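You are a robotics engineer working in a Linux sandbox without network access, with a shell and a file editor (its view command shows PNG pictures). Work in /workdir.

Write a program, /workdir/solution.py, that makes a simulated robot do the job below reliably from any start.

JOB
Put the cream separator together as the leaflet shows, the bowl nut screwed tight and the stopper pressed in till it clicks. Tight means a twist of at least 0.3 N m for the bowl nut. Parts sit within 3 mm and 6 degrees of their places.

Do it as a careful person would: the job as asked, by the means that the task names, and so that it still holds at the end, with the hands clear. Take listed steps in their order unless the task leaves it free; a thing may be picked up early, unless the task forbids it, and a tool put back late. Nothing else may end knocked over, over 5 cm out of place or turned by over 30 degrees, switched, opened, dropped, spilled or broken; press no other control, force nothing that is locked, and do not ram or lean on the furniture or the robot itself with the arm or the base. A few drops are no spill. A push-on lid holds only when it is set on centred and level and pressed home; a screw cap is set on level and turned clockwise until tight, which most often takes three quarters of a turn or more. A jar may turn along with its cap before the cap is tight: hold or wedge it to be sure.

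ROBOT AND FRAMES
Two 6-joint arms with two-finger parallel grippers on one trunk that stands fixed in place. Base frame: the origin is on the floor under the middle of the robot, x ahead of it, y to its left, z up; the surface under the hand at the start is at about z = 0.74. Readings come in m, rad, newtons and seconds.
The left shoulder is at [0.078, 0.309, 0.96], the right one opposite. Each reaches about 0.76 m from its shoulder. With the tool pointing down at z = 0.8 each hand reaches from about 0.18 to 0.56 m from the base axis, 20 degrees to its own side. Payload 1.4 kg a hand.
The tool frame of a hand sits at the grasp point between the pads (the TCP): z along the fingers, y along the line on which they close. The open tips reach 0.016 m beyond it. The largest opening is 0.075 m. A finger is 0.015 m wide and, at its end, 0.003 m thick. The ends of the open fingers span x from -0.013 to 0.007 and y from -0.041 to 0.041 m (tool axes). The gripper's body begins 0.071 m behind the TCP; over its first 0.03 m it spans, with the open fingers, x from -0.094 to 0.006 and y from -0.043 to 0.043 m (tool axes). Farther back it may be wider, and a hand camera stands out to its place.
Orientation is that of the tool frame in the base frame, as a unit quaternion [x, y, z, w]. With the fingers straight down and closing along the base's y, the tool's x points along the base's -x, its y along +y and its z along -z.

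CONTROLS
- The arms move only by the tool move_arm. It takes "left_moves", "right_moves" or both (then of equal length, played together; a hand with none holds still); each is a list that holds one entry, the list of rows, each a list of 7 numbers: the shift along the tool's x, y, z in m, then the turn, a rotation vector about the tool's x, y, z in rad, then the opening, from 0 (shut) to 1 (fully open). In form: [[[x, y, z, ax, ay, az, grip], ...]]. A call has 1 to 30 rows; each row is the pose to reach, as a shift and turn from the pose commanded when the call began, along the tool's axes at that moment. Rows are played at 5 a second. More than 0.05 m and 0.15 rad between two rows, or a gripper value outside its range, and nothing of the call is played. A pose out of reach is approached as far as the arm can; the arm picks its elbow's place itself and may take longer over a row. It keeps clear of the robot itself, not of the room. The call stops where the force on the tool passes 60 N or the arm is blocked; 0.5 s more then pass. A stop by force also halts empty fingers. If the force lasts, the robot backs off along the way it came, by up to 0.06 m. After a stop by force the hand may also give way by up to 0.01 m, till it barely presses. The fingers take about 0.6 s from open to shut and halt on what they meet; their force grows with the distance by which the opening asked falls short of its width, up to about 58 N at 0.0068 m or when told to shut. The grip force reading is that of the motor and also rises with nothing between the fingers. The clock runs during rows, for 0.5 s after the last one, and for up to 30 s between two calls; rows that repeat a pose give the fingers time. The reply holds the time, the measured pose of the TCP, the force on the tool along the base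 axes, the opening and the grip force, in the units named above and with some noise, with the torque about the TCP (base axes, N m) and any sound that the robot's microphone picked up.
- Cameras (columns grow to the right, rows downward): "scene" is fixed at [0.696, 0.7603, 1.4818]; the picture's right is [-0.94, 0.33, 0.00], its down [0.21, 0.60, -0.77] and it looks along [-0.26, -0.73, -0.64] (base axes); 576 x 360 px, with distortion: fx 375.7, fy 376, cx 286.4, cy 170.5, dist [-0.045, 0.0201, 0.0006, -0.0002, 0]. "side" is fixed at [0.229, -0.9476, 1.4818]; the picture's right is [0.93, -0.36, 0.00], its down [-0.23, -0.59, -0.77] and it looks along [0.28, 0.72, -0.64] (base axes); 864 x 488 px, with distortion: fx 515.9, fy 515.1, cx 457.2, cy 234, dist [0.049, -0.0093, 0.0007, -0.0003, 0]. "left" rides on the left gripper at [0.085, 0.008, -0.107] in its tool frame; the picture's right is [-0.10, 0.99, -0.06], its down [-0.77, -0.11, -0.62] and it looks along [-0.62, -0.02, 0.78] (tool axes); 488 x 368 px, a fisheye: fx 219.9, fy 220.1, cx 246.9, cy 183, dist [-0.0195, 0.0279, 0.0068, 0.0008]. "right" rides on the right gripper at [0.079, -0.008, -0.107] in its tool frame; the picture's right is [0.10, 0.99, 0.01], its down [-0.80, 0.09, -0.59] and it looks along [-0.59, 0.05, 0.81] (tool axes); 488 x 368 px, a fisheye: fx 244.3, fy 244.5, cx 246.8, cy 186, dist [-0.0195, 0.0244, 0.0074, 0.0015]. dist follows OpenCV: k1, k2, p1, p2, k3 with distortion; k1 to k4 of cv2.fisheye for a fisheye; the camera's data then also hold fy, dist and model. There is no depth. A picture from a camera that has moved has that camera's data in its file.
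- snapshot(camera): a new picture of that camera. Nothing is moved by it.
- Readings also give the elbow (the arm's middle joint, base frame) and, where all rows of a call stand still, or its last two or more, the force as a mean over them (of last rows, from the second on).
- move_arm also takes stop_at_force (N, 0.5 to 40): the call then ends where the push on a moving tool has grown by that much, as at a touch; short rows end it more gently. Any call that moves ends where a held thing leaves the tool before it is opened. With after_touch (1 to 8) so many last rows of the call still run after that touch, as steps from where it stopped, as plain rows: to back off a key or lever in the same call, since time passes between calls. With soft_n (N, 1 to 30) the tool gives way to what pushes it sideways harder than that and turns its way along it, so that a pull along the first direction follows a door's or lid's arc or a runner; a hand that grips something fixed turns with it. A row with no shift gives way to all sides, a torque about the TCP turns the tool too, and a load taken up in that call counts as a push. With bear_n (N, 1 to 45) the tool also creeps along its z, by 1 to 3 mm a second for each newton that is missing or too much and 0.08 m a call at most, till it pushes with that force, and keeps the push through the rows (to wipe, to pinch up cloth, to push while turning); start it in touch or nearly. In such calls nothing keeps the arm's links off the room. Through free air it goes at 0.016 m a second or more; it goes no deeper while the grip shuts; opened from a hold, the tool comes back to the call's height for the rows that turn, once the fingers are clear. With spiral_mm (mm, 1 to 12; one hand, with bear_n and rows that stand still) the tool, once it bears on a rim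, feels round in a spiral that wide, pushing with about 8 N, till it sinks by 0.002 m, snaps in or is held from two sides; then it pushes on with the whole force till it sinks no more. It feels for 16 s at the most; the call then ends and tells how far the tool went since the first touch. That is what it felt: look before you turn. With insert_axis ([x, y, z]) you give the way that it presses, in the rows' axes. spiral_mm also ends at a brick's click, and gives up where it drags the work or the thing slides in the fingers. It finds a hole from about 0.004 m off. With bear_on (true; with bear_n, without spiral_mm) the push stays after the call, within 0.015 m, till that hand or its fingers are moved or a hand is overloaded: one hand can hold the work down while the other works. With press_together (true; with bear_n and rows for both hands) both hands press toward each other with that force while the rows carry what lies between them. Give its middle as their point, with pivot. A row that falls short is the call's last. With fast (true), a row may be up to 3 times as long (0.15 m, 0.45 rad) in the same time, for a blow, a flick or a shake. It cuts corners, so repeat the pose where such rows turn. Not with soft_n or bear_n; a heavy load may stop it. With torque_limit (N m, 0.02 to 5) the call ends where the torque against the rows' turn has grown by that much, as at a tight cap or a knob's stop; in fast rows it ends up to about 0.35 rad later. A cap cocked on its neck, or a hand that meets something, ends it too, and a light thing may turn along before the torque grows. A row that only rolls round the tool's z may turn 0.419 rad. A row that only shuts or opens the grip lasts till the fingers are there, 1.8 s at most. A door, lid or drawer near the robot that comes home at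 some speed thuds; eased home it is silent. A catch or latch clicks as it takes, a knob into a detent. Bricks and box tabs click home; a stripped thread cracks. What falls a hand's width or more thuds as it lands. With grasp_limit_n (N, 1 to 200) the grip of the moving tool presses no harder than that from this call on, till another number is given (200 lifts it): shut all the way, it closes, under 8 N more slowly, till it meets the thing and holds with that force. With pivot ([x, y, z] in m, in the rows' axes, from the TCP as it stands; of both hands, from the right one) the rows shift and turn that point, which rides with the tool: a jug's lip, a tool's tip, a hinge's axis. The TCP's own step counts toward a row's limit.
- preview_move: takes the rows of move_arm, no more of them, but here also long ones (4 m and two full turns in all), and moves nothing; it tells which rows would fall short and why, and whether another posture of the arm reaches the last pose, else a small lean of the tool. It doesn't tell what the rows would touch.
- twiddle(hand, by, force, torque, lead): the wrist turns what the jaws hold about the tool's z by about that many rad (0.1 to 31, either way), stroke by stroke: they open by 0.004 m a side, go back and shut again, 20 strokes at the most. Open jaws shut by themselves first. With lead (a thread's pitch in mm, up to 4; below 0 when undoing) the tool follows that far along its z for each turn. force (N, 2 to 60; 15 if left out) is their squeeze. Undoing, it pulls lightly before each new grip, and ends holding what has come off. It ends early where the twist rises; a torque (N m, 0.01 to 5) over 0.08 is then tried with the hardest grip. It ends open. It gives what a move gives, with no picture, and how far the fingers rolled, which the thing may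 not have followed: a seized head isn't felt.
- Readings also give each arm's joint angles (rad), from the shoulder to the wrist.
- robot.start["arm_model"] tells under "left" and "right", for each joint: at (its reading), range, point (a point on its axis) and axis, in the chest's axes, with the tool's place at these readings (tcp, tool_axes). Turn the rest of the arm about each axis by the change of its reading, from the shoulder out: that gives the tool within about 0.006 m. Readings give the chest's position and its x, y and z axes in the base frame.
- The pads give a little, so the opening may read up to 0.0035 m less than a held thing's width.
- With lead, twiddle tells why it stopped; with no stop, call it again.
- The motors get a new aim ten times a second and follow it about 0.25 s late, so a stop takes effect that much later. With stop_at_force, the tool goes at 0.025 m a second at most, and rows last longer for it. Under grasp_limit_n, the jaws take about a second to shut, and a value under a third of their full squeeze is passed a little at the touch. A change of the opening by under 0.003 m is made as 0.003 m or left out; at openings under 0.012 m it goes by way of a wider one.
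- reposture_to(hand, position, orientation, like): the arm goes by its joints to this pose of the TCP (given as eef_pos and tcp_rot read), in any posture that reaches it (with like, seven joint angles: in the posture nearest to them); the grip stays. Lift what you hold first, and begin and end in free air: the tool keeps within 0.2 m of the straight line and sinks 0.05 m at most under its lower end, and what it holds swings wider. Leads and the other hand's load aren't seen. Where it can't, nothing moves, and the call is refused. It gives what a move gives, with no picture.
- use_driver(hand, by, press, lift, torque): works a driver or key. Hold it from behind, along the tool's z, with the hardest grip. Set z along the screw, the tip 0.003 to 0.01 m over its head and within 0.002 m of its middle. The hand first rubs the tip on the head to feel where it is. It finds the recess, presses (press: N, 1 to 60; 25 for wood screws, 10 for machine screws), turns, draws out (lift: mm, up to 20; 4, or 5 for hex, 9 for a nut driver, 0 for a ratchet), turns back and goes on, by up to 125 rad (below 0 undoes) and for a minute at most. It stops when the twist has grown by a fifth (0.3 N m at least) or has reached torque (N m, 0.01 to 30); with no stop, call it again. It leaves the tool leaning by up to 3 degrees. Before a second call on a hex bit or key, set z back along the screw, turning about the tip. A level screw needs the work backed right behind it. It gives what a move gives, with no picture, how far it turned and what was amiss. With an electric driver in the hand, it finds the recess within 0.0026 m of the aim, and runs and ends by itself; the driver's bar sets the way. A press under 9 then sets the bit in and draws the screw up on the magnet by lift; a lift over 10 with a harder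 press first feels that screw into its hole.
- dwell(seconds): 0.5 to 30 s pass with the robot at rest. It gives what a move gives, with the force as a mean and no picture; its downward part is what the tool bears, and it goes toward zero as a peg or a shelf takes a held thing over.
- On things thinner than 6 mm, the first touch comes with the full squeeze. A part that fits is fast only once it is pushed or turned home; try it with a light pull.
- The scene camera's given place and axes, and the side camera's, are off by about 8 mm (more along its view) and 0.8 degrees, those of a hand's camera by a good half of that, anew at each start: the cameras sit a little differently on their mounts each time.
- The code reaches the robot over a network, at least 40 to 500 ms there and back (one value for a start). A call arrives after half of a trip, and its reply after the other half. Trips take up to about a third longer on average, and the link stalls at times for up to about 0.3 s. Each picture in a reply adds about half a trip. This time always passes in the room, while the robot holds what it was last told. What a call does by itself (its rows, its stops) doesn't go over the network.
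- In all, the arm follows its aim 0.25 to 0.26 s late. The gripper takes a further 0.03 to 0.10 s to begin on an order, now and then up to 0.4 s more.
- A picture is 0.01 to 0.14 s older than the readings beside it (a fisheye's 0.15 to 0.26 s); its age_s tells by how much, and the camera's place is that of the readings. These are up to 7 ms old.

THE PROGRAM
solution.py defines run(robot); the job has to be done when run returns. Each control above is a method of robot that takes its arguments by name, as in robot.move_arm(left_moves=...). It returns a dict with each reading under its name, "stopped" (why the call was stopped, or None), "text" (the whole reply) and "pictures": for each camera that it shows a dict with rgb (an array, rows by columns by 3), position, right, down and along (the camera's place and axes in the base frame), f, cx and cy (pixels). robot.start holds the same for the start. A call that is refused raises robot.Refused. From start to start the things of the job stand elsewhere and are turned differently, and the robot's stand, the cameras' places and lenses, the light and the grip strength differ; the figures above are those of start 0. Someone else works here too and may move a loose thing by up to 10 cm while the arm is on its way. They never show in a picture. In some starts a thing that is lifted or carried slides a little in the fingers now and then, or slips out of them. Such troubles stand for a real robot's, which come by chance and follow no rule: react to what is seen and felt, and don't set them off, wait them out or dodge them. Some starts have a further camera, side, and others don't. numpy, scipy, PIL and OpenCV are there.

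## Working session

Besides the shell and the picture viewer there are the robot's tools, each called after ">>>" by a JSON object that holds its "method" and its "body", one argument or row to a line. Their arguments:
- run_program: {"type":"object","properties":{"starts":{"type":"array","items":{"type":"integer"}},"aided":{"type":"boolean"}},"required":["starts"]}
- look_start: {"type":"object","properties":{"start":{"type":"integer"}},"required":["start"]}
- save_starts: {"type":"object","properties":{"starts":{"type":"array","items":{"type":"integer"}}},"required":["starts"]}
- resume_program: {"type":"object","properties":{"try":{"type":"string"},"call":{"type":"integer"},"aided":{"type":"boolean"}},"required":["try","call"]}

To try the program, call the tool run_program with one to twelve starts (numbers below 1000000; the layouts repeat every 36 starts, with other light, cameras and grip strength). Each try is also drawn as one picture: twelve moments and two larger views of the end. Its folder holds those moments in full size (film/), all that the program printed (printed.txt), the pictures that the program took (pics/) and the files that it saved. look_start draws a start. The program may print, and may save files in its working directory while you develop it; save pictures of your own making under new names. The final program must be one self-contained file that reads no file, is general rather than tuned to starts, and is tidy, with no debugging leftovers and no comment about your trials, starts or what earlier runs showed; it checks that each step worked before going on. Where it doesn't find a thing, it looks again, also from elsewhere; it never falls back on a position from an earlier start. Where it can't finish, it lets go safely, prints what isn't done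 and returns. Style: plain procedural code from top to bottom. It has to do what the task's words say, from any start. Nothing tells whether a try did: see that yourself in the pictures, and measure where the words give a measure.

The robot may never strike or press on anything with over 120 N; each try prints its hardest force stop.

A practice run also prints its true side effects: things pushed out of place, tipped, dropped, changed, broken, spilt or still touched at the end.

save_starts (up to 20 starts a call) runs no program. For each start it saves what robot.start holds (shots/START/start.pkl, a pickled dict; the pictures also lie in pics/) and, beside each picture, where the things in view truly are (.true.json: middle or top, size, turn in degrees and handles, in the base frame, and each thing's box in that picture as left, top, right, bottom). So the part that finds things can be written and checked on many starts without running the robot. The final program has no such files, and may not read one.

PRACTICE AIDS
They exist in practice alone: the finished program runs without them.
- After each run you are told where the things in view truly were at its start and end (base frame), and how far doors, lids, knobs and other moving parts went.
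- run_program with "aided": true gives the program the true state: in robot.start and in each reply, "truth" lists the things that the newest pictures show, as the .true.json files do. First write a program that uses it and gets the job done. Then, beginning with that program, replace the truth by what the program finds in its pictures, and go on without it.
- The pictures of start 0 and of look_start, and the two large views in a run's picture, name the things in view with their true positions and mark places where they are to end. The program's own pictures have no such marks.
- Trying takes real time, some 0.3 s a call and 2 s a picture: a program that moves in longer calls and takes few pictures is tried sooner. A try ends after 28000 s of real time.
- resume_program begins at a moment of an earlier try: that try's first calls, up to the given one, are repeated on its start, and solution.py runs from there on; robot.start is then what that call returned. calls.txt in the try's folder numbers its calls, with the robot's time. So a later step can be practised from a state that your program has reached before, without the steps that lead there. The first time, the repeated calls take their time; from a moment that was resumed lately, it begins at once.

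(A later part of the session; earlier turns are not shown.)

```bash
cd /workdir/dev; cat src/c_move.py
```

```text
# ---------------------------------------------------------------- moving

OPEN = 0.075
LAG = np.array([2.0, 4.0, 2.4, 1.3, 1.6, 1.5]) * 1e-3
STIFFNESS = np.array([80, 80, 80, 10, 10, 10])


class Trouble(Exception):
    """A step did not work."""


def read_pose(reply, hand):
    return twist(np.r_[reply[hand + "_eef_pos"], Rotation.from_quat(reply[hand + "_tcp_rot"]).as_rotvec()])


def shake(hand, q):
    """The farther an arm moves, the less is known of its wobble."""
    wobble, kept = ARM[hand][26:], np.exp(-0.008 - norm(q - arms[hand]["q"]))
    known["x"][wobble] *= kept
    known["P"][wobble, :] *= kept
    known["P"][:, wobble] *= kept
    known["P"][wobble, wobble] += (1 - kept ** 2) * ARM_SIGMA[26:] ** 2


def note(reply):
    for hand, arm in arms.items():
        q = solve(inv(SHOULDER[hand]) @ read_pose(reply, hand))
        shake(hand, q)
        arm.update(slack=np.clip(arm["slack"] + (q[0] - arm["q"][0]) / PLAY, -1, 1), q=q,
                   width=reply[hand + "_grip_width"])


def give(q):
    """How far the joints' aims must lie ahead for the fingertips to press straight down with one newton."""
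    tips = links(q[..., None, :] + 1e-6 * np.eye(7, 6))[-1] @ [0, 0, 0.012, 1]
    return (tips[..., 6:, 2] - tips[..., :6, 2]) / 1e-6 / STIFFNESS


def play(hand, path, width=None, force=0.0, touching=False, **options):
    """Runs through joint poses, one a row, aiming ahead of each joint by what its friction makes it lag.

    The downward push changes to force on the way. In free air the place where the arm comes to rest counts as
    its aim, which takes up its sag; in touch the aim is remembered, so that the next move takes the strain off.
    """
    arm = arms[hand]
    arm["order"] = arm["order"] if width is None else float(np.clip(width / OPEN, 0, 1))
    for first in range(0, len(path), 29):
        aims = np.vstack([arm["aim"], *path[first:first + 29]])
        lags, run_up, slack = [arm["lag"]], np.zeros(6), arm["slack"]
        for step in np.diff(aims, axis=0):
            run_up = np.clip(run_up + step, -0.0008, 0.0008)
            lags.append(np.where(abs(run_up) > 0.0007, LAG * np.sign(run_up), lags[-1]))
            slack = np.clip(slack + step[0] / PLAY, -1, 1)
        tools = links(aims + lags + give(aims) * np.linspace(arm["force"], force, len(aims))[:, None])[-1]
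        rows = [[*map(float, row), arm["order"]] for row in untwist(inv(tools[0]) @ tools[1:]).round(6)]
        reply = known["robot"].move_arm(**{hand + "_moves": [rows + rows[-1:]]}, **options)
        note(reply)
        if reply["stopped"]:
            arm.update(aim=arm["q"], lag=np.zeros(6), force=0.0)
            if options:
                break
            raise Trouble("the %s arm was stopped: %s" % (hand, reply["stopped"]))
        arm.update(aim=aims[-1] if touching or force else arm["q"], lag=lags[-1], force=force)
        if np.ptp(aims[:, 0]) > 0.03:
            arm["slack"] = slack
    return reply


def paced(path, speed=1.0):
    """Rows along a dense joint path, easing in and out."""
    tools = links(path)[-1]
    steps = untwist(inv(tools[:-1]) @ tools[1:])
    way = np.r_[0, np.cumsum(np.maximum(norm(steps[:, :3]) / 0.04, norm(steps[:, 3:]) / 0.125) / speed + 1e-9)]
    for count in itertools.count(1):
        rates = np.minimum(1, np.minimum(0.4 * np.arange(1, count + 1), 0.12 * np.arange(count, 0, -1) ** 2))
        if rates.sum() >= way[-1]:
            marks = np.cumsum(rates) / rates.sum() * way[-1]
            return np.stack([np.interp(marks, way, joint) for joint in path.T], -1)


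def aimed_pose(hand):
    return hand_pose(hand, arms[hand]["aim"])


def follow(hand, poses):
    """Joint path through poses that begin where the tool is, taking up the first joint's play."""
    arm = arms[hand]
    path = joints_for(hand, poses, arm["slack"])
    if leeway(path[-1]) < -0.012:
        raise Trouble("a pose is out of reach")
    swing = path[-1, 0] - path[0, 0]
    if abs(swing) > 0.0006:
        path[1:, 0] += (PLAY + known["x"][ARM[hand][10]]) * (np.sign(swing) - arm["slack"])
    return path


def sweep(hand, poses, speed=0.5, **options):
    """Takes the tool through these poses; the other arm gives way first if need be."""
    path = follow(hand, poses)
    if room(hand, path[::4], arm_blocks(OTHER[hand]), table=False).min() < 0.02:
        park(OTHER[hand])
    return play(hand, paced(path, speed), **options)


def glide(hand, pose, speed=0.5, **options):
    here = aimed_pose(hand)
    return sweep(hand, here @ twist(np.linspace(0, 1, 25)[:, None] * untwist(inv(here) @ pose)), speed, **options)


def settle(hand, pose, within):
    for share in (1.0, 0.7, 0.6, 0.6):
        here = hand_pose(hand)
        miss = untwist(inv(here) @ pose)
        if norm((pose[:3, 3] - here[:3, 3]) * [1, 1, 0.8]) < within and norm(miss[3:]) < 0.01 + 5 * within:
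            break
        glide(hand, here @ twist(share * miss), 0.1)


def set_fingers(hand, width, **options):
    return play(hand, [arms[hand]["aim"]], width, touching=True, **options)


def held_by(hand):
    return next((thing for thing in things if thing["parent"] == hand), None)


def cloud_of(kind):
    points = []
    for body in SHAPES[kind]["solids"]:
        corners = body["profile"]
        for r, z in np.vstack([corners[1:], (corners[1:] + corners[:-1]) / 2]):
            if r > 0.6 * corners[:, 0].max() or z in (0, corners[:, 1].max()):
                angle = np.linspace(0, 2 * np.pi, 4 + int(r / 0.004), endpoint=False)
                points.append(apply(body["place"], np.c_[r * np.cos(angle), r * np.sin(angle), z + 0 * angle]))
    return np.vstack(points)


def distances(points, obstacles, table=True):
    """For each row of points, the least distance from the obstacles, up to 5 cm."""
    flat = points.reshape(-1, 3).astype(np.float32)
    least = np.minimum(flat[:, 2] - known["x"][TABLE] * table, 0.05)
    columns = flat.T.copy()
    for body, place in obstacles:
        corners = apply(place, body["corners"])
        near = np.arange(len(flat))
        for axis in (2, 1, 0):
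            values = columns[axis, near] if axis < 2 else columns[axis]
            near = near[(values > corners[:, axis].min() - 0.05) & (values < corners[:, axis].max() + 0.05)]
        local = apply(inv(place), flat[near])
        if "planes" in body:
            gap = (local @ body["planes"][:, :3].T + body["planes"][:, 3]).max(1)
        else:
            cell = np.c_[local[:, 2] + 0.06, norm(local[:, :2])] * 2000 + 0.5
            gap = body["distance"][tuple(np.clip(cell.astype(int), 0, np.array(body["distance"].shape) - 1).T)]
        least[near] = np.minimum(least[near], gap)
    return least.reshape(points.shape[:-1]).min(-1, initial=0.05)


def surroundings(hand, without=()):
    chosen = [t for t in things if t["parent"] != hand and not any(t is other for other in without)]
    return bodies(chosen) + arm_blocks(OTHER[hand]) + TRUNK


def cloud_of_blocks(blocks):
    return np.vstack([apply(place, b["cloud"]) for b, place in blocks])


def room(hand, q, obstacles=None, table=True):
    """Clearance of the arm, and of what it holds, at each of these joint poses."""
    cloud, held = cloud_of_blocks(hand_blocks(hand, arms[hand]["width"])), held_by(hand)
    if held:
        grip = inv(hand_pose(hand)) @ scaled(pose_of(held), size_of(held))
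        cloud = np.vstack([cloud, apply(grip, cloud_of(held["kind"]))])
    points = [apply(SHOULDER[hand] @ link, b["cloud"]) for b, link in zip(LINKS[1:], links(q)[1:])]
    return distances(np.hstack(points + [apply(hand_pose(hand, q), cloud)]), obstacles or surroundings(hand), table)


def between(a, b):
    return np.linspace(a, b, 3 + int(norm((b - a) * [1, 1, 1, 0.6, 0.5, 0.4]) / 0.04))


def route(hand, goal):
    """Joint path to the goal that keeps clear of everything, or None."""
    ends = np.array([arms[hand]["aim"], goal])
    end_poses, end_room = hand_pose(hand, ends), room(hand, ends)
    rng = np.random.default_rng(0)
    share = np.r_[np.repeat([0, 1], 4), np.clip(rng.uniform(-0.3, 1.3, 150), 0, 1)][:, None]
    shift = rng.normal([-0.02, 0, 0.07], [0.06, 0.06, 0.06], (len(share), 3))
    shift[:8] = [(0, 0, z) for z in (0.025, 0.05, 0.09, 0.14)] * 2
    raised = frame(*shift.T) @ hand_pose(hand, ends[0] + share * (ends[1] - ends[0]))
    nodes = joints_for(hand, np.vstack([raised, raised @ frame(ry=-0.35)]))
    nodes = nodes[leeway(nodes) > 0][:120]
    nodes = np.vstack([ends, nodes[room(hand, nodes) > 0.02]])
    cost = norm((nodes[:, None] - nodes) * [1, 1, 1, 0.5, 0.4, 0.3]) + 0.05
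    checked = {}
    for _ in range(250):
        total = cost[0][:, None] + cost + cost[1]
        first, second = np.unravel_index(total.argmin(), total.shape)
        if not np.isfinite(total[first, second]):
            break
        legs = [leg for leg in ((0, first), (first, second), (second, 1)) if leg[0] != leg[1]]
        for a, b in legs:
            if (a, b) not in checked:
                path = between(nodes[a], nodes[b])
                away = norm(hand_pose(hand, path)[:, None, :3, 3] - end_poses[:, :3, 3])
                if (room(hand, path) < np.minimum(0.022, (end_room - 0.003 + 0.15 * away).min(1))).any():
                    cost[a, b] = cost[b, a] = np.inf
                    break
                checked[a, b] = path
        else:
            return np.vstack([checked[leg] for leg in legs])
    return None


def travel(hand, goal, width=None):
    path = route(hand, goal)
    if path is None and park(OTHER[hand]):
        path = route(hand, goal)
    if path is None:
        raise Trouble("no clear way for the %s arm" % hand)
    return play(hand, paced(path, 0.8 if held_by(hand) else 1.0), width)


def rest_joints(hand):
    return solve(frame(0.24, 0.08 * SIDES[hand], 0.06) @ attitude(0.3 * SIDES[hand], 0.3))


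def park(hand):
    """Takes an arm out to its side; tells whether it had to move."""
    path = route(hand, rest_joints(hand)) if norm(arms[hand]["q"] - rest_joints(hand)) > 0.1 else None
    if path is not None:
        play(hand, paced(path))
    return path is not None


def begin(robot):
    things.clear()
    known.update(robot=robot, done=[], x=np.r_[1, 0.74, np.zeros(64)],
                 P=np.diag(np.r_[0.05, 0.008, ARM_SIGMA, ARM_SIGMA] ** 2))
    for hand in SIDES:
        picture, tool, camera = robot.start["pictures"][hand], read_pose(robot.start, hand), np.eye(4)
        camera[:3] = np.c_[picture["right"], picture["down"], picture["along"], picture["position"]]
        q = solve(inv(SHOULDER[hand]) @ tool)
        arms[hand] = {"q": q, "aim": q, "force": 0.0, "slack": 0.0, "lag": np.zeros(6), "order": 1.0,
                      "width": robot.start[hand + "_grip_width"], "mount": twist(untwist(inv(tool) @ camera))}


def photograph(hand):
    return prepare(known["robot"].snapshot(camera=hand)["pictures"][hand], hand)
```

```bash
cd /workdir/dev; cat src/d_find.py
```

```text
# ---------------------------------------------------------------- finding things

SURVEY = [(0.30, 0.25, 1.00, 0.1, 0.05), (0.30, 0.30, 0.98, -1.3, 0.0), (0.34, 0.00, 1.00, -0.1, 0.6),
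          (0.40, 0.10, 1.04, -0.6, 0.5), (0.53, 0.10, 1.02, -0.3, 0.5), (0.47, 0.19, 1.00, -1.1, 0.4),
          (0.54, 0.34, 1.01, 0.0, 0.38), (0.36, 0.42, 1.00, 0.7, 0.15)]
CELL = 0.0025
GRID = np.dstack(np.meshgrid(np.arange(0.12, 0.96, CELL), np.arange(-0.8, 0.72, CELL)))
RINGS = {"spindle": [(34, 3), (27, 4.5), (8.5, 66)], "disc": [(29, 0.7), (14, 17), (8.5, 17)],
         "top disc": [(29, 1), (11.8, 30), (9.4, 30)], "hood": [(33.5, 23), (16, 53), (9.2, 53)],
         "nut": [(14.5, 10), (9, 12)], "milk spout": [(55, 43), (51.8, 43), (22.5, 48)],
         "cream spout": [(55, 30), (51.8, 30), (18, 25)], "float chamber": [(55, 46), (51.8, 46), (27, 22)],
         "float": [(24, 9), (24, 3), (7, 23)], "hopper": [(100, 81), (96.8, 81), (53.2, 10)],
         "stopper": [(11.8, 81), (11.8, 70), (10, 17)]}
TINTS = {"base": (1, -1, 0), "top disc": (1, 0, -1), "nut": (1, 0, -1), "cream spout": (1, 0, -1)}
RACKED = {"disc": 26, "top disc": 26, "stopper": 24}


def recall(picture):
    """Sets the arms' readings to those of a picture."""
    for hand in SIDES:
        if (arms[hand]["q"] != picture["arms"][hand]["q"]).any():
            shake(hand, picture["arms"][hand]["q"])
        arms[hand].update(picture["arms"][hand])


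def sight(picture, thing):
    """Updates a thing from a picture. Gives how well it matched, or None if it is out of sight."""
    seen = measure(picture, thing)
    if convincing(seen):
        believe(seen)
    return seen and seen["match"] * (seen["surprise"] < 30)


def from_above(picture, height):
    """The picture laid flat on a level plane, and how well it shows each spot of that plane."""
    recall(picture)
    camera = camera_pose(picture["hand"])
    plane = np.dstack([GRID, np.full(GRID.shape[:2], height)])
    pixels = project(picture, apply(inv(camera), plane))
    some = plane[2::4, 2::4]
    free = ~concealed(some.reshape(-1, 3), camera[:3, 3], arm_blocks("left") + arm_blocks("right") + TRUNK)
    free = cv2.resize(free.reshape(some.shape[:2]).astype(np.float32), GRID.shape[1::-1]) > 0.9
    quality = np.minimum(1, 4 * (0.3 / norm(plane - camera[:3, 3])) ** 4) * free * in_view(picture, pixels)
    return sample(picture["image"], pixels), quality.astype(np.float32), camera[:3, 3]


def peaks(score, count, apart):
    score, found = score.copy(), []
    for _ in range(count):
        found.append(GRID[np.unravel_index(score.argmax(), score.shape)])
        score[norm(GRID - found[-1]) < apart] = -np.inf
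    return found


def ring_votes(views, kind, lift):
    """For each spot of the table, how well the circles of a thing that stood there would show."""
    votes, weights, scale = 0, 0.7, known["x"][SCALE]
    for (field, quality, eye), (radius, height) in itertools.product(views, RINGS[kind]):
        grown = 1 / (1 - (lift + height) * MM * scale / (eye[2] - known["x"][TABLE]))
        size = radius * MM * scale * grown / CELL
        x, y = np.meshgrid(*[np.arange(-int(size) - 3, int(size) + 4)] * 2)
        ring, angle = np.exp(-(np.hypot(x, y) - size) ** 2), 2 * np.arctan2(y, x)
        ring /= ring.sum()
        vote = cv2.filter2D(field[0], -1, ring * np.cos(angle)) + cv2.filter2D(field[1], -1, ring * np.sin(angle))
        cells = (eye[:2] + (GRID - eye[:2]) * grown - GRID[0, 0]) / CELL
        votes = votes + sample(vote, cells)
        weights = weights + sample(cv2.blur(quality, (int(2 * size),) * 2), cells)
    return votes / weights


def pipe_heading(pictures, kind, spot):
    """The turn of a spout at which its pipe shows best."""
    angles, score = np.arange(0, 2 * np.pi, 0.03), 0
    sides = np.array([(0, y, z) for y in (-7, 7) for z in range(8, 72, 6)]) * MM
    poses = scaled(frame(*spot, rz=angles), known["x"][SCALE]) @ SHAPES[kind]["solids"][1]["place"]
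    for picture in pictures:
        recall(picture)
        camera = camera_pose(picture["hand"])
        pixels, ahead = (project(picture, apply(inv(camera) @ poses, sides + [0, 0, k])) for k in (0, MM))
        hidden = concealed(apply(poses, sides).reshape(-1, 3), camera[:3, 3], arm_blocks(picture["hand"]))
        aligned = (sample(picture["blurred"][1.0], pixels) * edge_weights((ahead - pixels)[..., ::-1] * [1, -1])).sum(2)
        aligned *= in_view(picture, pixels) & ~hidden.reshape(aligned.shape)
        score = score + aligned.reshape(len(angles), 2, -1).mean(2).min(1)
    return angles[np.argmax(score)]


def radius_of(kind):
    return SHAPES[kind]["solids"][0]["profile"][:, 0].max() * known["x"][SCALE]


def height_of(kind):
    return SHAPES[kind]["solids"][0]["profile"][:, 1].max() * known["x"][SCALE]


def snapshot_of_knowledge():
    return known["x"].copy(), known["P"].copy(), [dict(thing) for thing in things], list(things)


def restore(saved):
    known["x"], known["P"], things[:] = saved[0].copy(), saved[1].copy(), saved[3]
    for thing, copy in zip(things, saved[2]):
        thing.update(copy)


def find(kind, pictures, views, lifts, count=1):
    """Adds up to count things of a kind, standing upright at one of these heights over the table."""
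    trials, before = [], snapshot_of_knowledge()
    for lift in lifts:
        votes = ring_votes(views, kind, lift)
        for other in things:
            if SHAPES[other["kind"]]["solids"]:
                votes[norm(GRID - pose_of(other)[:2, 3]) < 0.8 * (radius_of(other["kind"]) + radius_of(kind))] = -1
        for spot in peaks(votes, 5 + count, radius_of(kind)):
            cell = tuple(np.round((spot - GRID[0, 0]) / CELL).astype(int)[::-1])
            rank = [-cv2.blur(view[1], (15, 15))[cell] / norm(view[2][:2] - spot + 1j * 0.1) for view in views]
            best = [pictures[k] for k in np.argsort(rank)[:5]]
            spot = (*spot, known["x"][TABLE] + lift * MM * known["x"][SCALE])
            turn = pipe_heading(best, kind, spot) if "spout" in kind else 0.0
            thing, matches = add_thing(kind, "table", frame(*spot, rz=turn), STANDING), []
            for picture in best:
                recall(picture)
                matches.append(sight(picture, thing))
            matches = [match for match in matches if match is not None]
            trials.append((sum(matches) / (len(matches) + 0.5), pose_of(thing), best))
            restore(before)
    trials.sort(key=lambda trial: -trial[0])
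    say(kind, [(round(float(t[0]), 2), *t[1][:2, 3].round(2).tolist()) for t in trials[count - 1:count + 2]])
    found = []
    for score, pose, best in trials[:count]:
        if score > 0.25:
            found.append(add_thing(kind, "table", pose, STANDING))
            for picture in best:
                recall(picture)
                sight(picture, found[-1])
    return found


def lock_on_base(pictures):
    """First calibration of an arm: finds the red base in one picture and follows it through the others."""
    trials, before = [], snapshot_of_knowledge()
    for first in range(len(pictures)):
        ordered = pictures[first:] + pictures[:first]
        if not named("base"):
            flat, quality, _ = from_above(ordered[0], known["x"][TABLE] + 0.09)
            red = np.clip((flat[..., 0] - flat[..., 1]) / flat[..., 0] - 0.1, 0, 0.12) * (quality > 0.2)
            spot = peaks(cv2.GaussianBlur(red, (0, 0), 0.03 / CELL), 1, 0)[0]
            add_thing("base", "table", frame(*spot, known["x"][TABLE]), STANDING * [5, 5, 1, 1, 1, 1])
        score = 0
        for picture in ordered:
            recall(picture)
            score += sight(picture, named("base")) or 0
        trials.append((score, snapshot_of_knowledge()))
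        restore(before)
    say('base', [round(float(t[0]), 2) for t in trials])
    score, best = max(trials, key=lambda trial: trial[0])
    restore(best)
    return score > 0.8


def flatten(pictures):
    views = []
    for picture in pictures:
        flat, quality, eye = from_above(picture, known["x"][TABLE])
        views.append((edge_field(flat).transpose(2, 0, 1)[:2] * quality, quality, eye))
    return views


def review(pictures):
    """Runs the filter afresh over the pictures, starting from what is now known."""
    known["P"] = np.diag(np.r_[0.05, 0.008, ARM_SIGMA, ARM_SIGMA, np.zeros(len(known["x"]) - 66)] ** 2)
    for thing in things:
        known["P"][thing["at"], thing["at"]] = STANDING ** 2
    for picture in pictures[::2]:
        recall(picture)
        fingers = add_thing("fingers", picture["hand"], hand_pose(picture["hand"]), np.zeros(6))
        sight(picture, fingers)
        forget(fingers)
        known["x"], known["P"] = known["x"][:-6], known["P"][:-6, :-6]
    for picture in pictures:
        recall(picture)
        take_in(picture)


def take_in(picture, reach=0.5):
    """Updates all things near the camera, those that look largest first."""
    eye = camera_pose(picture["hand"])[:3, 3]
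    near = [(norm(pose_of(t)[:3, 3] - eye), t) for t in things if t["kind"] in RINGS or t["kind"] == "base"]
    for distance, thing in sorted(near, key=lambda pair: pair[0] / radius_of(pair[1]["kind"])):
        thing["match"] = sight(picture, thing) if distance < reach else None


def survey():
    pictures = []
    for hand in SIDES:
        if hand_pose(hand)[2, 3] < 0.99:
            glide(hand, frame(z=0.99 - hand_pose(hand)[2, 3]) @ hand_pose(hand), speed=1)
    for hand, side in SIDES.items():
        park(OTHER[hand])
        for x, y, z, yaw, pitch in SURVEY:
            travel(hand, joints_for(hand, frame(x, side * y, z) @ attitude(side * yaw, pitch)))
            pictures.append(photograph(hand))
    review(pictures)
    for first in (0, len(SURVEY)):
        lock_on_base([pictures[first + k] for k in (3, 2, 5, 4)])
    views = flatten(pictures)
    for kind in ("hopper", "cream spout", "milk spout", "float chamber"):
        find(kind, pictures, views, [0])
    review(pictures)
    views = flatten(pictures)
    for kind in ("top disc", "disc", "stopper", "hood", "spindle", "float", "nut"):
        find(kind, pictures, views, [RACKED.get(kind, 0)], 6 if kind == "disc" else 1)
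    review(pictures)
    patch()
    return pictures
```

```bash
cd /workdir/dev; cat src/e_handle.py src/f_fit.py
```

```text
# ---------------------------------------------------------------- choosing grips and views

# Ways to hold each part: offset from its axis, height of the fingertips, width there, and room left for the approach.
GRIPS = {"spindle": [(0, 36, 17.6, 24)], "disc": [(0, -7, 58, 20)], "top disc": [(0, 19, 23.6, 24)],
         "hood": [(0, 43.5, 32, 24)], "nut": [(0, 3, 29, 24)], "float": [(0, 11, 14, 18)],
         "milk spout": [(53.4, 30, 3.2, 7), (-53.4, 30, 3.2, 7)],
         "cream spout": [(53.4, 18, 3.2, 10), (-53.4, 18, 3.2, 10)],
         "float chamber": [(53.4, 27, 3.2, 18), (-53.4, 27, 3.2, 18)],
         "hopper": [(0, 12, 22.6, 22), (98.4, 54, 3.2, 20), (-98.4, 54, 3.2, 20)],
         "stopper": [(0, 64, 23.6, 24)]}
# Where each part sits: the part that centres it, the height of its foot over that one's foot, the height over
# its seat at which it meets its guide, and for a spout the turn of its pipe against the base.
SEATS = {"spindle": ("base", 98.5, 9, None), "disc": ("spindle", 6.4, 46, None),
         "top disc": ("spindle", 5.6, 47, None), "hood": ("spindle", 5, 21, None),
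         "nut": ("spindle", 58, 10, None), "milk spout": ("base", 96, 7, 110 * DEG),
         "cream spout": ("milk spout", 36, 7, -110 * DEG), "float chamber": ("cream spout", 23, 7, None),
         "float": ("float chamber", 19.5, 4, None), "hopper": ("float chamber", 39, 7, None),
         "stopper": ("hopper", 11, 14, None)}
DISC_PITCH = 3.0
SCREWED = ("spindle", "nut")
PITCHES = np.arange(-5, 71, 5) * DEG
TURNS = np.arange(0, 360, 7.5) * DEG


def mm(length):
    """A length on the separator, at its present size."""
    return length * MM * known["x"][SCALE]


def upright(pose):
    return frame(*pose[:3, 3], rz=heading(pose))


def stack():
    return [thing for thing in things if "base" in (thing["kind"], thing["parent"])]


def piled(kind):
    """How far the discs that are on already raise a part's seat."""
    return mm(DISC_PITCH) * known["done"].count("disc") * ("disc" in kind)


def seat_of(kind):
    support, height, _, turn = SEATS[kind]
    place = pose_of(named(support))[:3, 3] + [0, 0, mm(height) + piled(kind)]
    return frame(*place, rz=heading(pose_of(named("base"))) + (turn or 0))


def entry_height(kind):
    return mm(SEATS[kind][2]) - piled(kind)


def clear_height(thing):
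    """Height over its seat at which a part is clear of the separator."""
    tops = [pose_of(t)[2, 3] + height_of(t["kind"]) for t in stack() if t is not thing]
    return max(max(tops) - seat_of(thing["kind"])[2, 3], entry_height(thing["kind"])) + 0.014


def grip_pose(grip, pitch, turn):
    """The tool in the part's frame, with the middle of the fingertips' pads on the place that they hold."""
    drop = 0.0065 * np.cos(pitch) + 0.008 * np.sin(abs(pitch))
    pad = frame(rz=turn) @ frame(y=mm(grip[0]), z=mm(grip[1]) + drop) @ attitude(0, pitch)
    return pad @ frame(0.001, 0, -0.0095)


def opening(grip):
    return min(OPEN, mm(grip[2]) + grip[3] * MM)


def approach_height(kind, grip):
    """From how far over its grip the hand comes down on a part."""
    top = mm(25) if kind == "hopper" and not grip[0] else height_of(kind)
    return top - mm(grip[1]) + 0.018


def ease(hand, tools, width, close_by, rise):
    """How easily a hand takes each tool pose, and that much higher: 1 is with ease, 0 or less not at all.

    The fingers may come near the table and the things in close_by.
    """
    flat = tools.reshape(-1, 4, 4)
    both = np.stack([flat, frame(z=rise) @ flat])
    q = joints_for(hand, both)
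    result = np.minimum(leeway(q).min(0) / 0.25 - 0.1, 1)
    able = result > 0
    if able.any():
        blocks = hand_blocks(hand, width)
        body, fingers = (apply(both[:, able], cloud_of_blocks(part)) for part in (blocks[:4], blocks[4:]))
        far = bodies(t for t in things if t["parent"] not in SIDES and not any(t is c for c in close_by)) + TRUNK
        clear = np.minimum(distances(body, far + bodies(close_by)), distances(fingers, far, table=False)).min(0)
        result[able] = np.minimum(result[able], (clear - 0.003) / 0.014)
    result = np.where(result > 0, result * (1 - 0.12 * norm(q[0, :, 4:])), result)
    return result.reshape(tools.shape[:-2])


def fit_of_hand(hand, kind, grip):
    """For each pitch, how well the hand keeps off the part itself and off the chamber that a float goes into."""
    blocks = hand_blocks(hand, opening(grip))
    walls = [(SHAPES[kind]["solids"][0], scaled(np.eye(4), known["x"][SCALE]))]
    if kind == "float":
        walls.append((SHAPES["float chamber"]["solids"][0], scaled(frame(z=-mm(SEATS[kind][1])), known["x"][SCALE])))
    points = apply(grip_pose(grip, PITCHES, 0), cloud_of_blocks(blocks[:4] + blocks[8:]))
    return np.clip((distances(points, walls, table=False) - 0.003) / 0.01, 0, 1)


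def grip_ease(hand, kind, pose, close_by, rise):
    """The ease of every grip, pitch and turn for a part at a pose."""
    table = []
    for grip in GRIPS[kind]:
        tools = pose @ grip_pose(grip, PITCHES[:, None], TURNS)
        worth = fit_of_hand(hand, kind, grip) * (1 - 0.4 * abs(PITCHES - 15 * DEG)) * (1 - 0.006 * abs(grip[0]))
        off_pipe = abs(wrap(TURNS + np.sign(grip[0]) * np.pi / 2)) > 0.7 * ("spout" in kind) - 0.01
        reach = ease(hand, tools, opening(grip), close_by, max(rise, approach_height(kind, grip)))
        table.append(np.maximum(reach, 0) * worth[:, None] * off_pipe)
    return np.array(table)


def choose(thing):
    """The easiest way to take a part to its seat: hand, grip, pitch, the grip's turn, and the part's turn there.

    A spout that cannot be turned far enough in one go is put down as near to its right turn as can be.
    """
    kind, options = thing["kind"], []
    beside = stack() if thing["parent"] == "base" else [t for t in things if t is thing or t["kind"] == "rack"]
    for hand in SIDES:
        here = grip_ease(hand, kind, upright(pose_of(thing)), beside, 0)
        there = grip_ease(hand, kind, seat_of(kind), stack() + [thing], clear_height(thing))
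        if kind in SCREWED:
            strokes = np.minimum.accumulate([np.roll(there, k, 2) for k in range(14)])
            there = strokes[4:].mean(0)
        spins = wrap(TURNS - TURNS[:, None])
        both = 1 / (1 / (here[..., None] + 1e-9) + 1 / (there[:, :, None] + 1e-9))
        if "spout" in kind:
            both *= np.where(abs(spins) < 0.01, 1, 0.5 * np.exp(-abs(spins)))
        both *= 1 - 0.9 * norm(pose_of(thing)[:2, 3] - SHOULDER[hand][:2, 3])
        g, p, t, u = np.unravel_index(both.argmax(), both.shape)
        options.append((both[g, p, t, u], hand, GRIPS[kind][g], PITCHES[p], TURNS[t], spins[t, u]))
    say('choose', kind, [(round(float(o[0]), 2), o[1][0], o[2][0], round(o[3] / DEG), round(o[5] / DEG)) for o in options])
    if max(options)[0] < 0.001:
        raise Trouble("neither hand can take the %s to its seat" % kind)
    return max(options)[1:]


def look(hand):
    picture = photograph(hand)
    take_in(picture)
    say('  look', hand, [(t['kind'][:7], round(float(t['match']), 2)) for t in things if t.get('match') is not None and (t['match'] < .2 or t['parent'] != 'table')])
    return picture


def view(hand, points, without=(), elevation=0.6):
    """Takes a free hand's camera to where it sees these points well, unless it does so already."""
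    rng, middle, count = np.random.default_rng(0), points.mean(0), 1500
    ray = unit(np.c_[-rng.uniform(0.0, 0.45, count), rng.uniform(-0.35, 0.35, count), np.ones(count)])
    offset = mount(hand)[:3, 3] + ray * rng.uniform(0.16, 0.34, (count, 1))
    turned = attitude(rng.uniform(-2, 2, count), rng.uniform(-0.1, 1.4, count))
    q = joints_for(hand, frame(*middle) @ turned @ frame(*-offset.T))
    q = np.vstack([arms[hand]["q"], q[leeway(q) > 0.05][:300]])
    cameras = hand_pose(hand, q) @ mount(hand)
    towards, other = cameras[:, :3, 3] - middle, unit(camera_pose(OTHER[hand])[:2, 3] - middle[:2])
    merit = -4 * norm(towards) - 0.6 * abs(np.arcsin(unit(towards)[:, 2]) - elevation)
    merit -= 0.6 * abs(unit(towards[:, :2]) @ other) * bool(held_by(OTHER[hand]))
    merit[0] += 0.25
    merit[room(hand, q) < np.r_[0.03, np.full(len(q) - 1, 0.045)]] = -np.inf
    screens = surroundings(hand, without)
    own, picture = hand_blocks(hand, arms[hand]["width"]), known["robot"].start["pictures"][hand]
    best = np.argsort(-merit)[:25]
    for k in best:
        fingers = [(b, hand_pose(hand, q[k]) @ place) for b, place in own]
        shown = in_view(picture, project(picture, apply(inv(cameras[k]), points)))
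        merit[k] += 2 * np.mean(shown & ~concealed(points, cameras[k, :3, 3], screens + fingers))
    best = best[merit[best].argmax()]
    if best and np.isfinite(merit[best]):
        path = route(hand, q[best])
        if path is not None:
            play(hand, paced(path))


def view_thing(hand, thing, elevation=0.6):
    points = apply(scaled(pose_of(thing), size_of(thing)), cloud_of(thing["kind"]))
    view(hand, points[::len(points) // 30 + 1], [thing], elevation)


# ---------------------------------------------------------------- picking and placing

IN_HAND = np.array([0.0015, 0.0005, 0.0015, 0.025, 0.05, 0.025])
JUST_PUT = np.array([0.0015, 0.0015, 0.003, 0.03, 0.03, 0.03])
SEATED = np.array([0.0004, 0.0004, 0.0008, 0.003, 0.003, 0.02])


def go(hand, pose, width=None):
    goal = joints_for(hand, pose)
    if leeway(goal) < -0.012:
        raise Trouble("a pose is out of reach")
    if room(hand, goal[None], arm_blocks(OTHER[hand]), table=False)[0] < 0.03:
        park(OTHER[hand])
    travel(hand, goal, width)


def close_on(thing, hand, grip):
    """Shuts the fingers and checks by their width that they have the part."""
    set_fingers(hand, 0)
    say(' shut', arms[hand]["width"], mm(grip[2]))
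    if not max(mm(grip[2]) - 0.0045, 0.0003) < arms[hand]["width"] < mm(grip[2]) + 0.001:
        set_fingers(hand, opening(grip))
        raise Trouble("the fingers missed the %s" % thing["kind"])


def take_hold(thing, hand, grip, pitch, turn):
    kind, hold = thing["kind"], grip_pose(grip, pitch, turn)
    rise = frame(z=approach_height(kind, grip))
    go(hand, rise @ upright(pose_of(thing)) @ hold, opening(grip))
    look(hand)
    say('pick', kind, hand, thing["match"], untwist(inv(rise @ upright(pose_of(thing)) @ hold) @ hand_pose(hand)) * 1e3)
    if (thing["match"] or 0) < 0.22:
        forget(thing)
        raise Trouble("the %s is not where it was" % kind)
    settle(hand, rise @ upright(pose_of(thing)) @ hold, 0.2 * grip[3] * MM)
    glide(hand, upright(pose_of(thing)) @ hold, 0.2)
    look(hand)
    say(' down', thing["match"], untwist(inv(upright(pose_of(thing)) @ hold) @ hand_pose(hand)) * 1e3)
    settle(hand, upright(pose_of(thing)) @ hold, 0.0018)
    say(' settled', untwist(inv(upright(pose_of(thing)) @ hold) @ hand_pose(hand)) * 1e3)
    close_on(thing, hand, grip)
    if kind in RACKED and thing["parent"] == "table":
        add_thing("peg", "table", frame(*pose_of(thing)[:2, 3], known["x"][TABLE]), STANDING)
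    tool = hand_pose(hand)
    aside = (inv(tool) @ pose_of(thing) @ hold)[1, 3]
    attach(thing, hand, tool @ frame(y=-aside) @ inv(tool) @ pose_of(thing), np.zeros(6))
    loosen(thing, IN_HAND)
    thing.update(grip=grip, hold=hold)


def lift(thing, height):
    hand = thing["parent"]
    glide(hand, frame(z=height) @ hand_pose(hand), 0.25)
    look(hand)
    say(' lifted', thing["match"], known["x"][thing["at"]] * 1e3, arms[hand]["width"], true_of(thing))


def over_seat(thing, height):
    """The tool's pose that has the held thing at this height over its seat."""
    place = seat_of(thing["kind"]) @ frame(z=height, rz=thing["spin"])
    return place @ inv(pose_of(thing)) @ hand_pose(thing["parent"])


def off_seat(thing):
    """A thing's shift from its seat, its lean and its turn."""
    pose = inv(seat_of(thing["kind"])) @ pose_of(thing)
    return np.r_[pose[:3, 3], lean(pose), heading(pose)]


def line_up(thing):
    """Brings a held part to just over its guide, checked by both hands' cameras."""
    hand, entry = thing["parent"], entry_height(thing["kind"])
    go(hand, over_seat(thing, clear_height(thing)))
    loosen(thing, IN_HAND)
    look(hand)
    tell('above', thing)
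    settle(hand, over_seat(thing, clear_height(thing)), 0.004)
    glide(hand, over_seat(thing, entry + 0.008), 0.3)
    view_thing(OTHER[hand], thing)
    look(OTHER[hand])
    tell('other', thing)
    settle(hand, over_seat(thing, entry + 0.003), 0.001)
    tell('entry', thing)


def lower(thing, height):
    """Lets a part down its guide to this height over its seat, feeling round if it catches on the way."""
    hand = thing["parent"]
    r = glide(hand, over_seat(thing, height - 0.004), 0.12, touching=True)
    tell('lowered', thing, r)
    for radius in (0.002, 0.004, 0.006, 0.009):
        if off_seat(thing)[2] > height + 0.0025:
            angle = np.linspace(0, 3 * np.pi, 49)
            reach = radius * np.minimum(1, np.minimum(angle, angle[::-1]) / 1.5)
            glide(hand, over_seat(thing, max(off_seat(thing)[2] - 0.004, height)), force=2.0)
            sweep(hand, frame(reach * np.cos(angle), reach * np.sin(angle)) @ aimed_pose(hand), 0.07, force=2.0)
            r = glide(hand, over_seat(thing, height - 0.004), 0.12, touching=True)
            tell('wiggled', thing, r)
    if off_seat(thing)[2] > height + 0.004:
        raise Trouble("the %s does not go down" % thing["kind"])


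def let_go(thing):
    hand, kind, grip = thing["parent"], thing["kind"], thing["grip"]
    glide(hand, hand_pose(hand), touching=True)
    pose = seat_of(kind) @ frame(z=off_seat(thing)[2] * (kind != "disc"), rz=off_seat(thing)[4])
    set_fingers(hand, opening(grip))
    attach(thing, "base", pose, JUST_PUT)
    glide(hand, frame(z=approach_height(kind, grip)) @ hand_pose(hand), 0.25)
    look(hand)
    look(OTHER[hand])
    tell('released', thing)


# ---------------------------------------------------------------- turning and pressing

def about(thing, angle):
    """A turn about the upright through a thing."""
    foot = frame(*pose_of(thing)[:3, 3])
    return foot @ frame(rz=angle) @ inv(foot)


def free_turn(hand, thing, way):
    """How far the hand can turn about a thing on the separator: anticlockwise if way is 1, clockwise if -1."""
    angles = way * np.arange(0, 181, 2.5) * DEG
    easy = ease(hand, about(thing, angles) @ hand_pose(hand), 0.05, stack(), 0.004)
    return angles[np.r_[easy[1:] > min(easy[0], 0.1), False].argmin()]


def grip_anew(thing):
    """Opens the fingers round a part that stands on the separator, turns back and grips it again."""
    hand, height = thing["parent"], off_seat(thing)[2]
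    set_fingers(hand, opening(thing["grip"]))
    attach(thing, "base", seat_of(thing["kind"]) @ frame(z=height, rz=off_seat(thing)[4]), SEATED * 2)
    back = free_turn(hand, thing, 1)
    sweep(hand, about(thing, np.linspace(0, back, 33)) @ aimed_pose(hand), 1.1)
    thing["rest"] = thing["rest"] @ frame(rz=back)
    look(hand)
    settle(hand, upright(pose_of(thing)) @ thing["hold"], 0.0015)
    tell('anew', thing)
    close_on(thing, hand, thing["grip"])
    attach(thing, hand, pose_of(thing), np.zeros(6))
    loosen(thing, IN_HAND / 3)
    thing["spin"] = off_seat(thing)[4]


def stroke(thing, angle, speed, torque):
    """Turns a held part on its seat under a light push; tells whether the twist reached this torque."""
    hand = thing["parent"]
    if not arms[hand]["force"]:
        glide(hand, over_seat(thing, off_seat(thing)[2] - 0.001), force=2.5)
    poses = about(thing, np.linspace(0, angle, 33)) @ aimed_pose(hand)
    reply = sweep(hand, poses, speed, force=2.5, torque_limit=torque)
    thing["spin"] = off_seat(thing)[4]
    tell('stroke %.0f' % (angle / DEG), thing, reply)
    return bool(reply["stopped"])


def turn_onto_shaft(spindle):
    """Turns the spindle until its socket drops onto the motor's square shaft."""
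    lower(spindle, entry_height("spindle"))
    for _ in range(16):
        if off_seat(spindle)[2] < 0.0045:
            break
        angle = free_turn(spindle["parent"], spindle, -1)
        if angle > -5 * DEG:
            grip_anew(spindle)
        else:
            stroke(spindle, max(angle, -12 * DEG), 0.3, 0.25)
    lower(spindle, 0)


def screw_tight(nut):
    lower(nut, entry_height("nut"))
    for _ in range(70):
        near_home = off_seat(nut)[2] < 0.003
        if stroke(nut, free_turn(nut["parent"], nut, -1), 0.5 if near_home else 1.1, 0.5):
            for j in range(8):
                h = nut['parent']
                tell('more', nut, sweep(h, about(nut, np.linspace(0, -.03, 5)) @ aimed_pose(h), .2, touching=True, grasp_limit_n=200))
            return
        grip_anew(nut)
    raise Trouble("the nut does not get tight")


def press_home(stopper):
    """Presses the stopper's knob straight down with shut fingertips, harder and harder, until it clicks."""
    pitches, turns = np.arange(10, 86, 5)[:, None] * DEG, np.arange(-60, 61, 5) * DEG
    tips = frame(z=height_of("stopper")) @ attitude(turns, pitches) @ frame(-0.006, 0, -0.0155)
    options = []
    for hand in SIDES:
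        tools = frame(*pose_of(stopper)[:3, 3]) @ tips
        q = joints_for(hand, tools)
        merit = np.minimum(ease(hand, tools, 0, stack(), 0.02), leeway(q + 48 * give(q)) / 0.2)
        merit -= 0.3 * pitches + abs(q[..., 4])
        options.append((merit.max(), hand, tips[np.unravel_index(merit.argmax(), merit.shape)]))
    _, hand, tip = max(options, key=lambda option: option[0])
    say('press', [(o[0], o[1], np.pi - lean(o[2])) for o in options])
    go(hand, frame(*pose_of(stopper)[:3, 3] + [0, 0, 0.02]) @ tip, 0)
    view_thing(OTHER[hand], stopper)
    look(OTHER[hand])
    look(hand)
    top = frame(*apply(pose_of(stopper), np.array([[0, 0, height_of("stopper")]]))[0] - [0, 0, height_of("stopper")])
    settle(hand, frame(z=0.006) @ top @ tip, 0.0012)
    glide(hand, frame(z=-0.002) @ top @ tip, 0.1, touching=True)
    arms[hand]["aim"] = arms[hand]["q"]
    for force in range(4, 49, 4):
        reply = play(hand, [arms[hand]["aim"]] * 3, force=force)
        say('press', force, (hand_pose(hand) @ inv(tip) - top)[:3, 3] * 1e3, reply[hand + '_contact_force'], reply[hand + '_torque'], [l for l in reply['text'].split('\n') if not l.startswith(('left', 'right', 'chest', 'clock'))])
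        if "click" in reply["text"]:
            break
    play(hand, [arms[hand]["aim"]] * (3 + force // 3), touching=True)
    glide(hand, frame(z=0.02) @ top @ tip, 0.25)
    attach(stopper, "base", seat_of("stopper"), JUST_PUT)
    look(hand)
    look(OTHER[hand])
    tell('pressed', stopper)


# ---------------------------------------------------------------- the job

ORDER = ["spindle"] + ["disc"] * 6 + ["top disc", "hood", "nut", "milk spout", "cream spout", "float chamber",
                                      "float", "hopper", "stopper"]


def fit(thing):
    kind = thing["kind"]
    if thing["parent"] not in SIDES:
        hand, grip, pitch, turn, thing["spin"] = choose(thing)
        height = clear_height(thing) if thing["parent"] == "base" else 0.035
        take_hold(thing, hand, grip, pitch, turn)
        lift(thing, height)
    line_up(thing)
    if kind == "spindle":
        turn_onto_shaft(thing)
    elif kind == "nut":
        screw_tight(thing)
    else:
        lower(thing, {"disc": 0.014, "stopper": 0.007}.get(kind, 0))
    let_go(thing)
    if kind == "stopper":
        press_home(thing)
```

```bash
cd /workdir/dev; cat tlog.py x11.py rp.py v.py
```

```text
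import pickle, time, traceback, copy
np.set_printoptions(precision=4,suppress=True,linewidth=200)
LOG=[]; OUT=[]
def say(*a): OUT.append('%d '%len(LOG)+' '.join(str(x) for x in a))
class Wrap:
    def __init__(s,r): s.r=r; s.start=r.start; s.Refused=r.Refused; LOG.append(('start',{},r.start,None))
    def __getattr__(s,n):
        def f(**k):
            st=copy.deepcopy((known['x'],arms,things))
            r=getattr(s.r,n)(**k); q=dict(r); q['pictures']={c:{a:b for a,b in p.items() if a!='rgb'} for c,p in r.get('pictures',{}).items()}
            LOG.append((n,k,q,st)); return r
        return f
def logged(main):
    def run(robot):
        t=time.time()
        try: main(Wrap(robot))
        except Exception: say(traceback.format_exc()); print(traceback.format_exc()[-400:])
        say('real',time.time()-t,'cpu',time.process_time())
        pickle.dump(LOG,open('log.pkl','wb')); open('out.txt','w').write('\n'.join(OUT)+'\n')
    return run
def checkpoint(name):
    pickle.dump(({k:v for k,v in known.items() if k!='robot'},arms,things,{h:dict(p) for h,p in known['robot'].start['pictures'].items() if h in SIDES}),open('state_%s.pkl'%name.replace(' ','_'),'wb')); say('CHECKPOINT',name,'call',len(LOG)-1)
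def resume(robot,f):
    k,a,t,p=pickle.load(open(f,'rb')); known.update(k,robot=robot); arms.update(a); things[:]=t; robot.start=dict(robot.start,pictures=p)
def lasttruth(name):
    for e in LOG[::-1]:
        if e[0]=='snapshot': return [(t['centre'],t['foot_top_z'][0],t['yaw'],t['tilt']) for t in e[2].get('truth',[]) if name in t['name'] and (name!='cone' or t['centre'][2]>.8)]
TN={'spindle':'spindle','disc':'cone','top disc':'brass','hood':'hood','nut':'nut','milk spout':'white','cream spout':'yellow','float chamber':'chamber','float':'blue','hopper':'hopper','stopper':'stopper'}
def true_thing(t):
    for e in LOG[::-1]:
        if e[0]=='snapshot' and t['kind'] in TN:
            T=[x for x in e[2].get('truth',[]) if TN[t['kind']] in x['name']]
            if T: return min(T,key=lambda x:norm(np.array(x['centre'])-pose_of(t)[:3,3]-[0,0,height_of(t['kind'])/2]))
def true_of(t):
    x=true_thing(t)
    if not x: return ''
    c=np.array(x['centre'][:2])-('spout' in t['kind'])*mm(36.6)*np.array([np.cos(x['yaw']*DEG),np.sin(x['yaw']*DEG)])
    return 'T(%.0f %.0f %.0f yaw %.0f tilt %.0f)'%(*c*1e3,x['foot_top_z'][0]*1e3,x['yaw'],x['tilt'])
def tell(what,t,r=None):
    o=off_seat(t); h=t['parent']; e=''
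    if r and h in SIDES: e='F%s M%s %s %s'%(r[h+'_contact_force'],r[h+'_torque'],r['stopped'] or '',' '.join(l for l in r['text'].split('\n') if not l.startswith(('left','right','chest','clock'))))
    say(' ',what,'%.1f %.1f %.1f lean %.1f turn %.1f'%(*o[:3]*1e3,*o[3:]/DEG),true_of(t) if LOG[-1][0]=='snapshot' else '',e)
np.set_printoptions(precision=1)
def patch():
    known.setdefault('done',[])
    for a in arms.values(): a.setdefault('aim',a['q'])
    if not named('rack'):
        k=known['x'][0]; S=frame(*pose_of(named('stopper'))[:2,3],known['x'][1],rz=heading(pose_of(named('base'))))
        add_thing('rack','table',S@frame(-.0415*k,.1195*k),STANDING); add_thing('leaflet','table',S@frame(.265*k,.03),STANDING)
def finish(t):
    kind=t['kind']
    if 'disc' in kind:
        for o in stack():
            if o is not t and o['kind']=='disc': forget(o)
    attach(t,'base',seat_of(kind)@frame(z=off_seat(t)[2],rz=off_seat(t)[4]),[.0004,.0004,.0008,.003,.003,.02]); known['done'].append(kind); checkpoint(kind+str(len(known['done'])))
def main(robot):
    begin(robot); survey()
    for kind in (['spindle','hood','nut'] if abs(known['x'][0]-1.05)<.02 else [])+ORDER[10:]:
        t=max([t for t in things if t['kind']==kind and t['parent']=='table'],key=lambda t:pose_of(t)[0,3])
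        fit(t)
        if 'spout' in kind and abs(off_seat(t)[4])>.05: fit(t)
        finish(t)
run=logged(main)
import time,sys,glob,pickle,types,common as cm, edge as eg
exec(''.join(open(f).read() for f in sorted(glob.glob('/workdir/dev/src/[a-z]_*.py'))))
def say(*a): print(*a)
def getlog(run,s):
    L=cm.log(run,s); d=glob.glob(f'/workdir/runs/{int(run):03d}_start{s}')[0]; F=[f for f in sorted(glob.glob(d+'/pics/*.png'),key=lambda f:int(f.split('/')[-1].split('_')[0])) if '/000_' not in f]
    P=[p for e in L[1:] for p in e[2].get('pictures',{}).values()]
    for p,f in zip(P,F[len(F)-len(P):]): p['rgb']=cv2.imread(f)[...,::-1].copy()
    return L
class Replay:
    def __init__(s,L): s.L=L; s.i=0; s.start=L[0][2]
    def __getattr__(s,n):
        def f(**k):
            s.i+=1; assert s.L[s.i][0]==n,(s.i,n,s.L[s.i][0]); return s.L[s.i][2]
        return f
def overlay(p,k=2,only=None):
    im=cm.up(p['rgb'],k); cam=camera_pose(p['hand'])
    for t in things:
        if only and t['kind'] not in only or not(SHAPES[t['kind']]['solids'] or SHAPES[t['kind']]['lines']): continue
        pose=scaled(pose_of(t),size_of(t)); P=visible_outline(p,t['kind'],cam,pose,screens_for(t))[0]
        for u,v in (project(p,apply(inv(cam)@pose,P))+.5)*k-.5: cv2.circle(im,(int(u*16),int(v*16)),9,(0,255,0),-1,cv2.LINE_AA,4)
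    return np.ascontiguousarray(im[::-1,::-1])
KN={'brass':'top disc','milk':'milk spout','cream':'cream spout','chamber':'float chamber'}
def compare(tr):
    O,s=eg.things(tr); o=[]
    for (n,c),t in zip(O,tr):
        T=[pose_of(x) for x in things if x['kind']==KN.get(n,n)]
        if not T: o.append(n+' MISSING'); continue
        T=min(T,key=lambda T:norm(T[:3,3]-c)); o.append('%s %.0f'%(n[:3],norm(T[:2,3]-c[:2])*1e3)+(' (%.0f)'%(wrap(heading(T)-t['yaw']*DEG)/DEG) if n in('milk','cream') else ''))
    print('  s %.3f/%.3f'%(known['x'][0],s),'dz %.1f'%((known['x'][1]-O[0][1][2])*1e3),'yaw %.1f/%d'%(heading(pose_of(named('base')))/DEG,tr[-1]['yaw']+90),*o)
def at(L,i):
    """state after processing snapshot i"""
    x,a,t=L[min(i+1,len(L)-1)][3]; known['x']=x; arms.update(L[i][3][1]); things[:]=t
    h=L[i][1]['camera']; return prepare(L[i][2]['pictures'][h],h)
def crop(p,P,r=60,k=4,over=True,gain=1):
    u,v=project(p,apply(inv(camera_pose(p['hand'])),np.array([P])))[0]; im=overlay(p,k)[::-1,::-1] if over else cm.up(p['rgb'],k)
    im=cv2.getRectSubPix(np.ascontiguousarray(im),(2*r*k,2*r*k),(u*k,v*k))[::-1,::-1]
    return (255*(im/255.)**(1/gain)).astype(np.uint8)
# v.py run start kind idx...
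exec(open('rp.py').read())
L=getlog(sys.argv[1],sys.argv[2]); ims=[]
for i in map(int,sys.argv[4:]):
    while L[i][0]!='snapshot': i-=1
    p=at(L,i); T=[t for t in things if t['kind']==sys.argv[3]]
    if not T: ims.append(cm.label(overlay(p,1),i)); continue
    t=max(T,key=lambda t:(t['parent'] in SIDES,t['parent']=='base')); P=pose_of(t)[:3,3]
    ims+=[cm.label(crop(p,P,50,3,False),i),crop(p,P,50,3)]
cm.save('a.png',cm.sheet(ims,6 if T else 3))
```

```bash
cd /workdir/runs; ls; ls 016_start3; tail -32 016_start3/out.txt | cut -c1-300; cat 016_start3/printed.txt | tail; grep -i -h "sound\|click\|thud\|heard" -r */calls.txt | head
```

```text
002_start1
004_start3
005_start3
006_start1
006_start3
006_start4
007_start3
007_start4
008_start0
008_start22
008_start24
008_start3
008_start8
008_start9
009_start3
010_start3
011_start3
012_start3
013_start3
013_start4
013_start5
014_start4
015_start4
016_start0
016_start3
016_start4
calls.txt
film
film.png
log.pkl
out.txt
pics
printed.txt
solution.py
state_cream_spout5.pkl
state_float7.pkl
state_float_chamber6.pkl
state_hood2.pkl
state_hopper8.pkl
state_milk_spout4.pkl
state_nut3.pkl
state_spindle1.pkl
343   look left [('hopper', 0.48), ('stopper', 0.5)]
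344   look right [('hopper', 0.49), ('stopper', 0.49)]
344   released -0.6 -0.3 -1.0 lean 0.5 turn 45.1 T(424 -4 965 yaw -62 tilt 0) 
344 press [(np.float64(0.6863000910928468), 'left', np.float64(0.959931088596881)), (np.float64(0.7013316429236065), 'right', np.float64(0.959931088596881))]
348   look left [('hopper', 0.53), ('stopper', 0.43)]
349   look right [('hopper', 0.46), ('stopper', 0.46)]
352 press 4 [1.5 2.9 0. ] [1.5, -0.6, 5.3] [-0.04, 0.02, 0.01] []
353 press 8 [ 0.5  1.  -2. ] [-0.4, -1.4, 7.1] [0.03, -0.08, -0.01] []
354 press 12 [-1.3 -0.4 -4.2] [-0.8, -0.8, 11.3] [0.07, -0.05, -0.01] []
355 press 16 [-3.8 -0.8 -6.5] [-0.4, -0.4, 16.6] [0.03, -0.08, -0.05] []
356 press 20 [ -6.8  -6.5 -14.2] [0.5, 0.7, 19.7] [0.07, -0.14, 0.05] []
357 press 24 [ -9.7 -11.1 -16.3] [-1.1, -0.6, 23.3] [0.22, -0.22, 0.03] []
358 press 28 [-86.6 -80.1 -87.6] [0.5, 1.1, 18.7] [0.06, -0.25, -0.04] []
359 press 32 [-90.1 -80.1 -89.7] [1.0, 0.1, 22.4] [0.22, -0.39, 0.0] []
360 press 36 [-91.5 -80.8 -90.5] [0.9, 0.5, 26.8] [0.42, -0.62, 0.04] []
361 Traceback (most recent call last):
  File "solution.py", line 1450, in run
    try: main(Wrap(robot))
         ~~~~^^^^^^^^^^^^^
  File "solution.py", line 1494, in main
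    fit(t)
    ~~~^^^
  File "solution.py", line 1432, in fit
    press_home(thing)
    ~~~~~~~~~~^^^^^^^
  File "solution.py", line 1398, in press_home
    reply = play(hand, [arms[hand]["aim"]] * 3, force=force)
  File "solution.py", line 602, in play
    raise Trouble("the %s arm was stopped: %s" % (hand, reply["stopped"]))
<run_path>.Trouble: the right arm was stopped: stopped in row 4 (right hand): the arm was blocked (hand on something outside); the commanded pose is now the measured one

361 real 743.3638164997101 cpu 60.713452707
^^^^^^
  File "solution.py", line 1398, in press_home
    reply = play(hand, [arms[hand]["aim"]] * 3, force=force)
  File "solution.py", line 602, in play
    raise Trouble("the %s arm was stopped: %s" % (hand, reply["stopped"]))
<run_path>.Trouble: the right arm was stopped: stopped in row 4 (right hand): the arm was blocked (hand on something outside); the commanded pose is now the measured one
```

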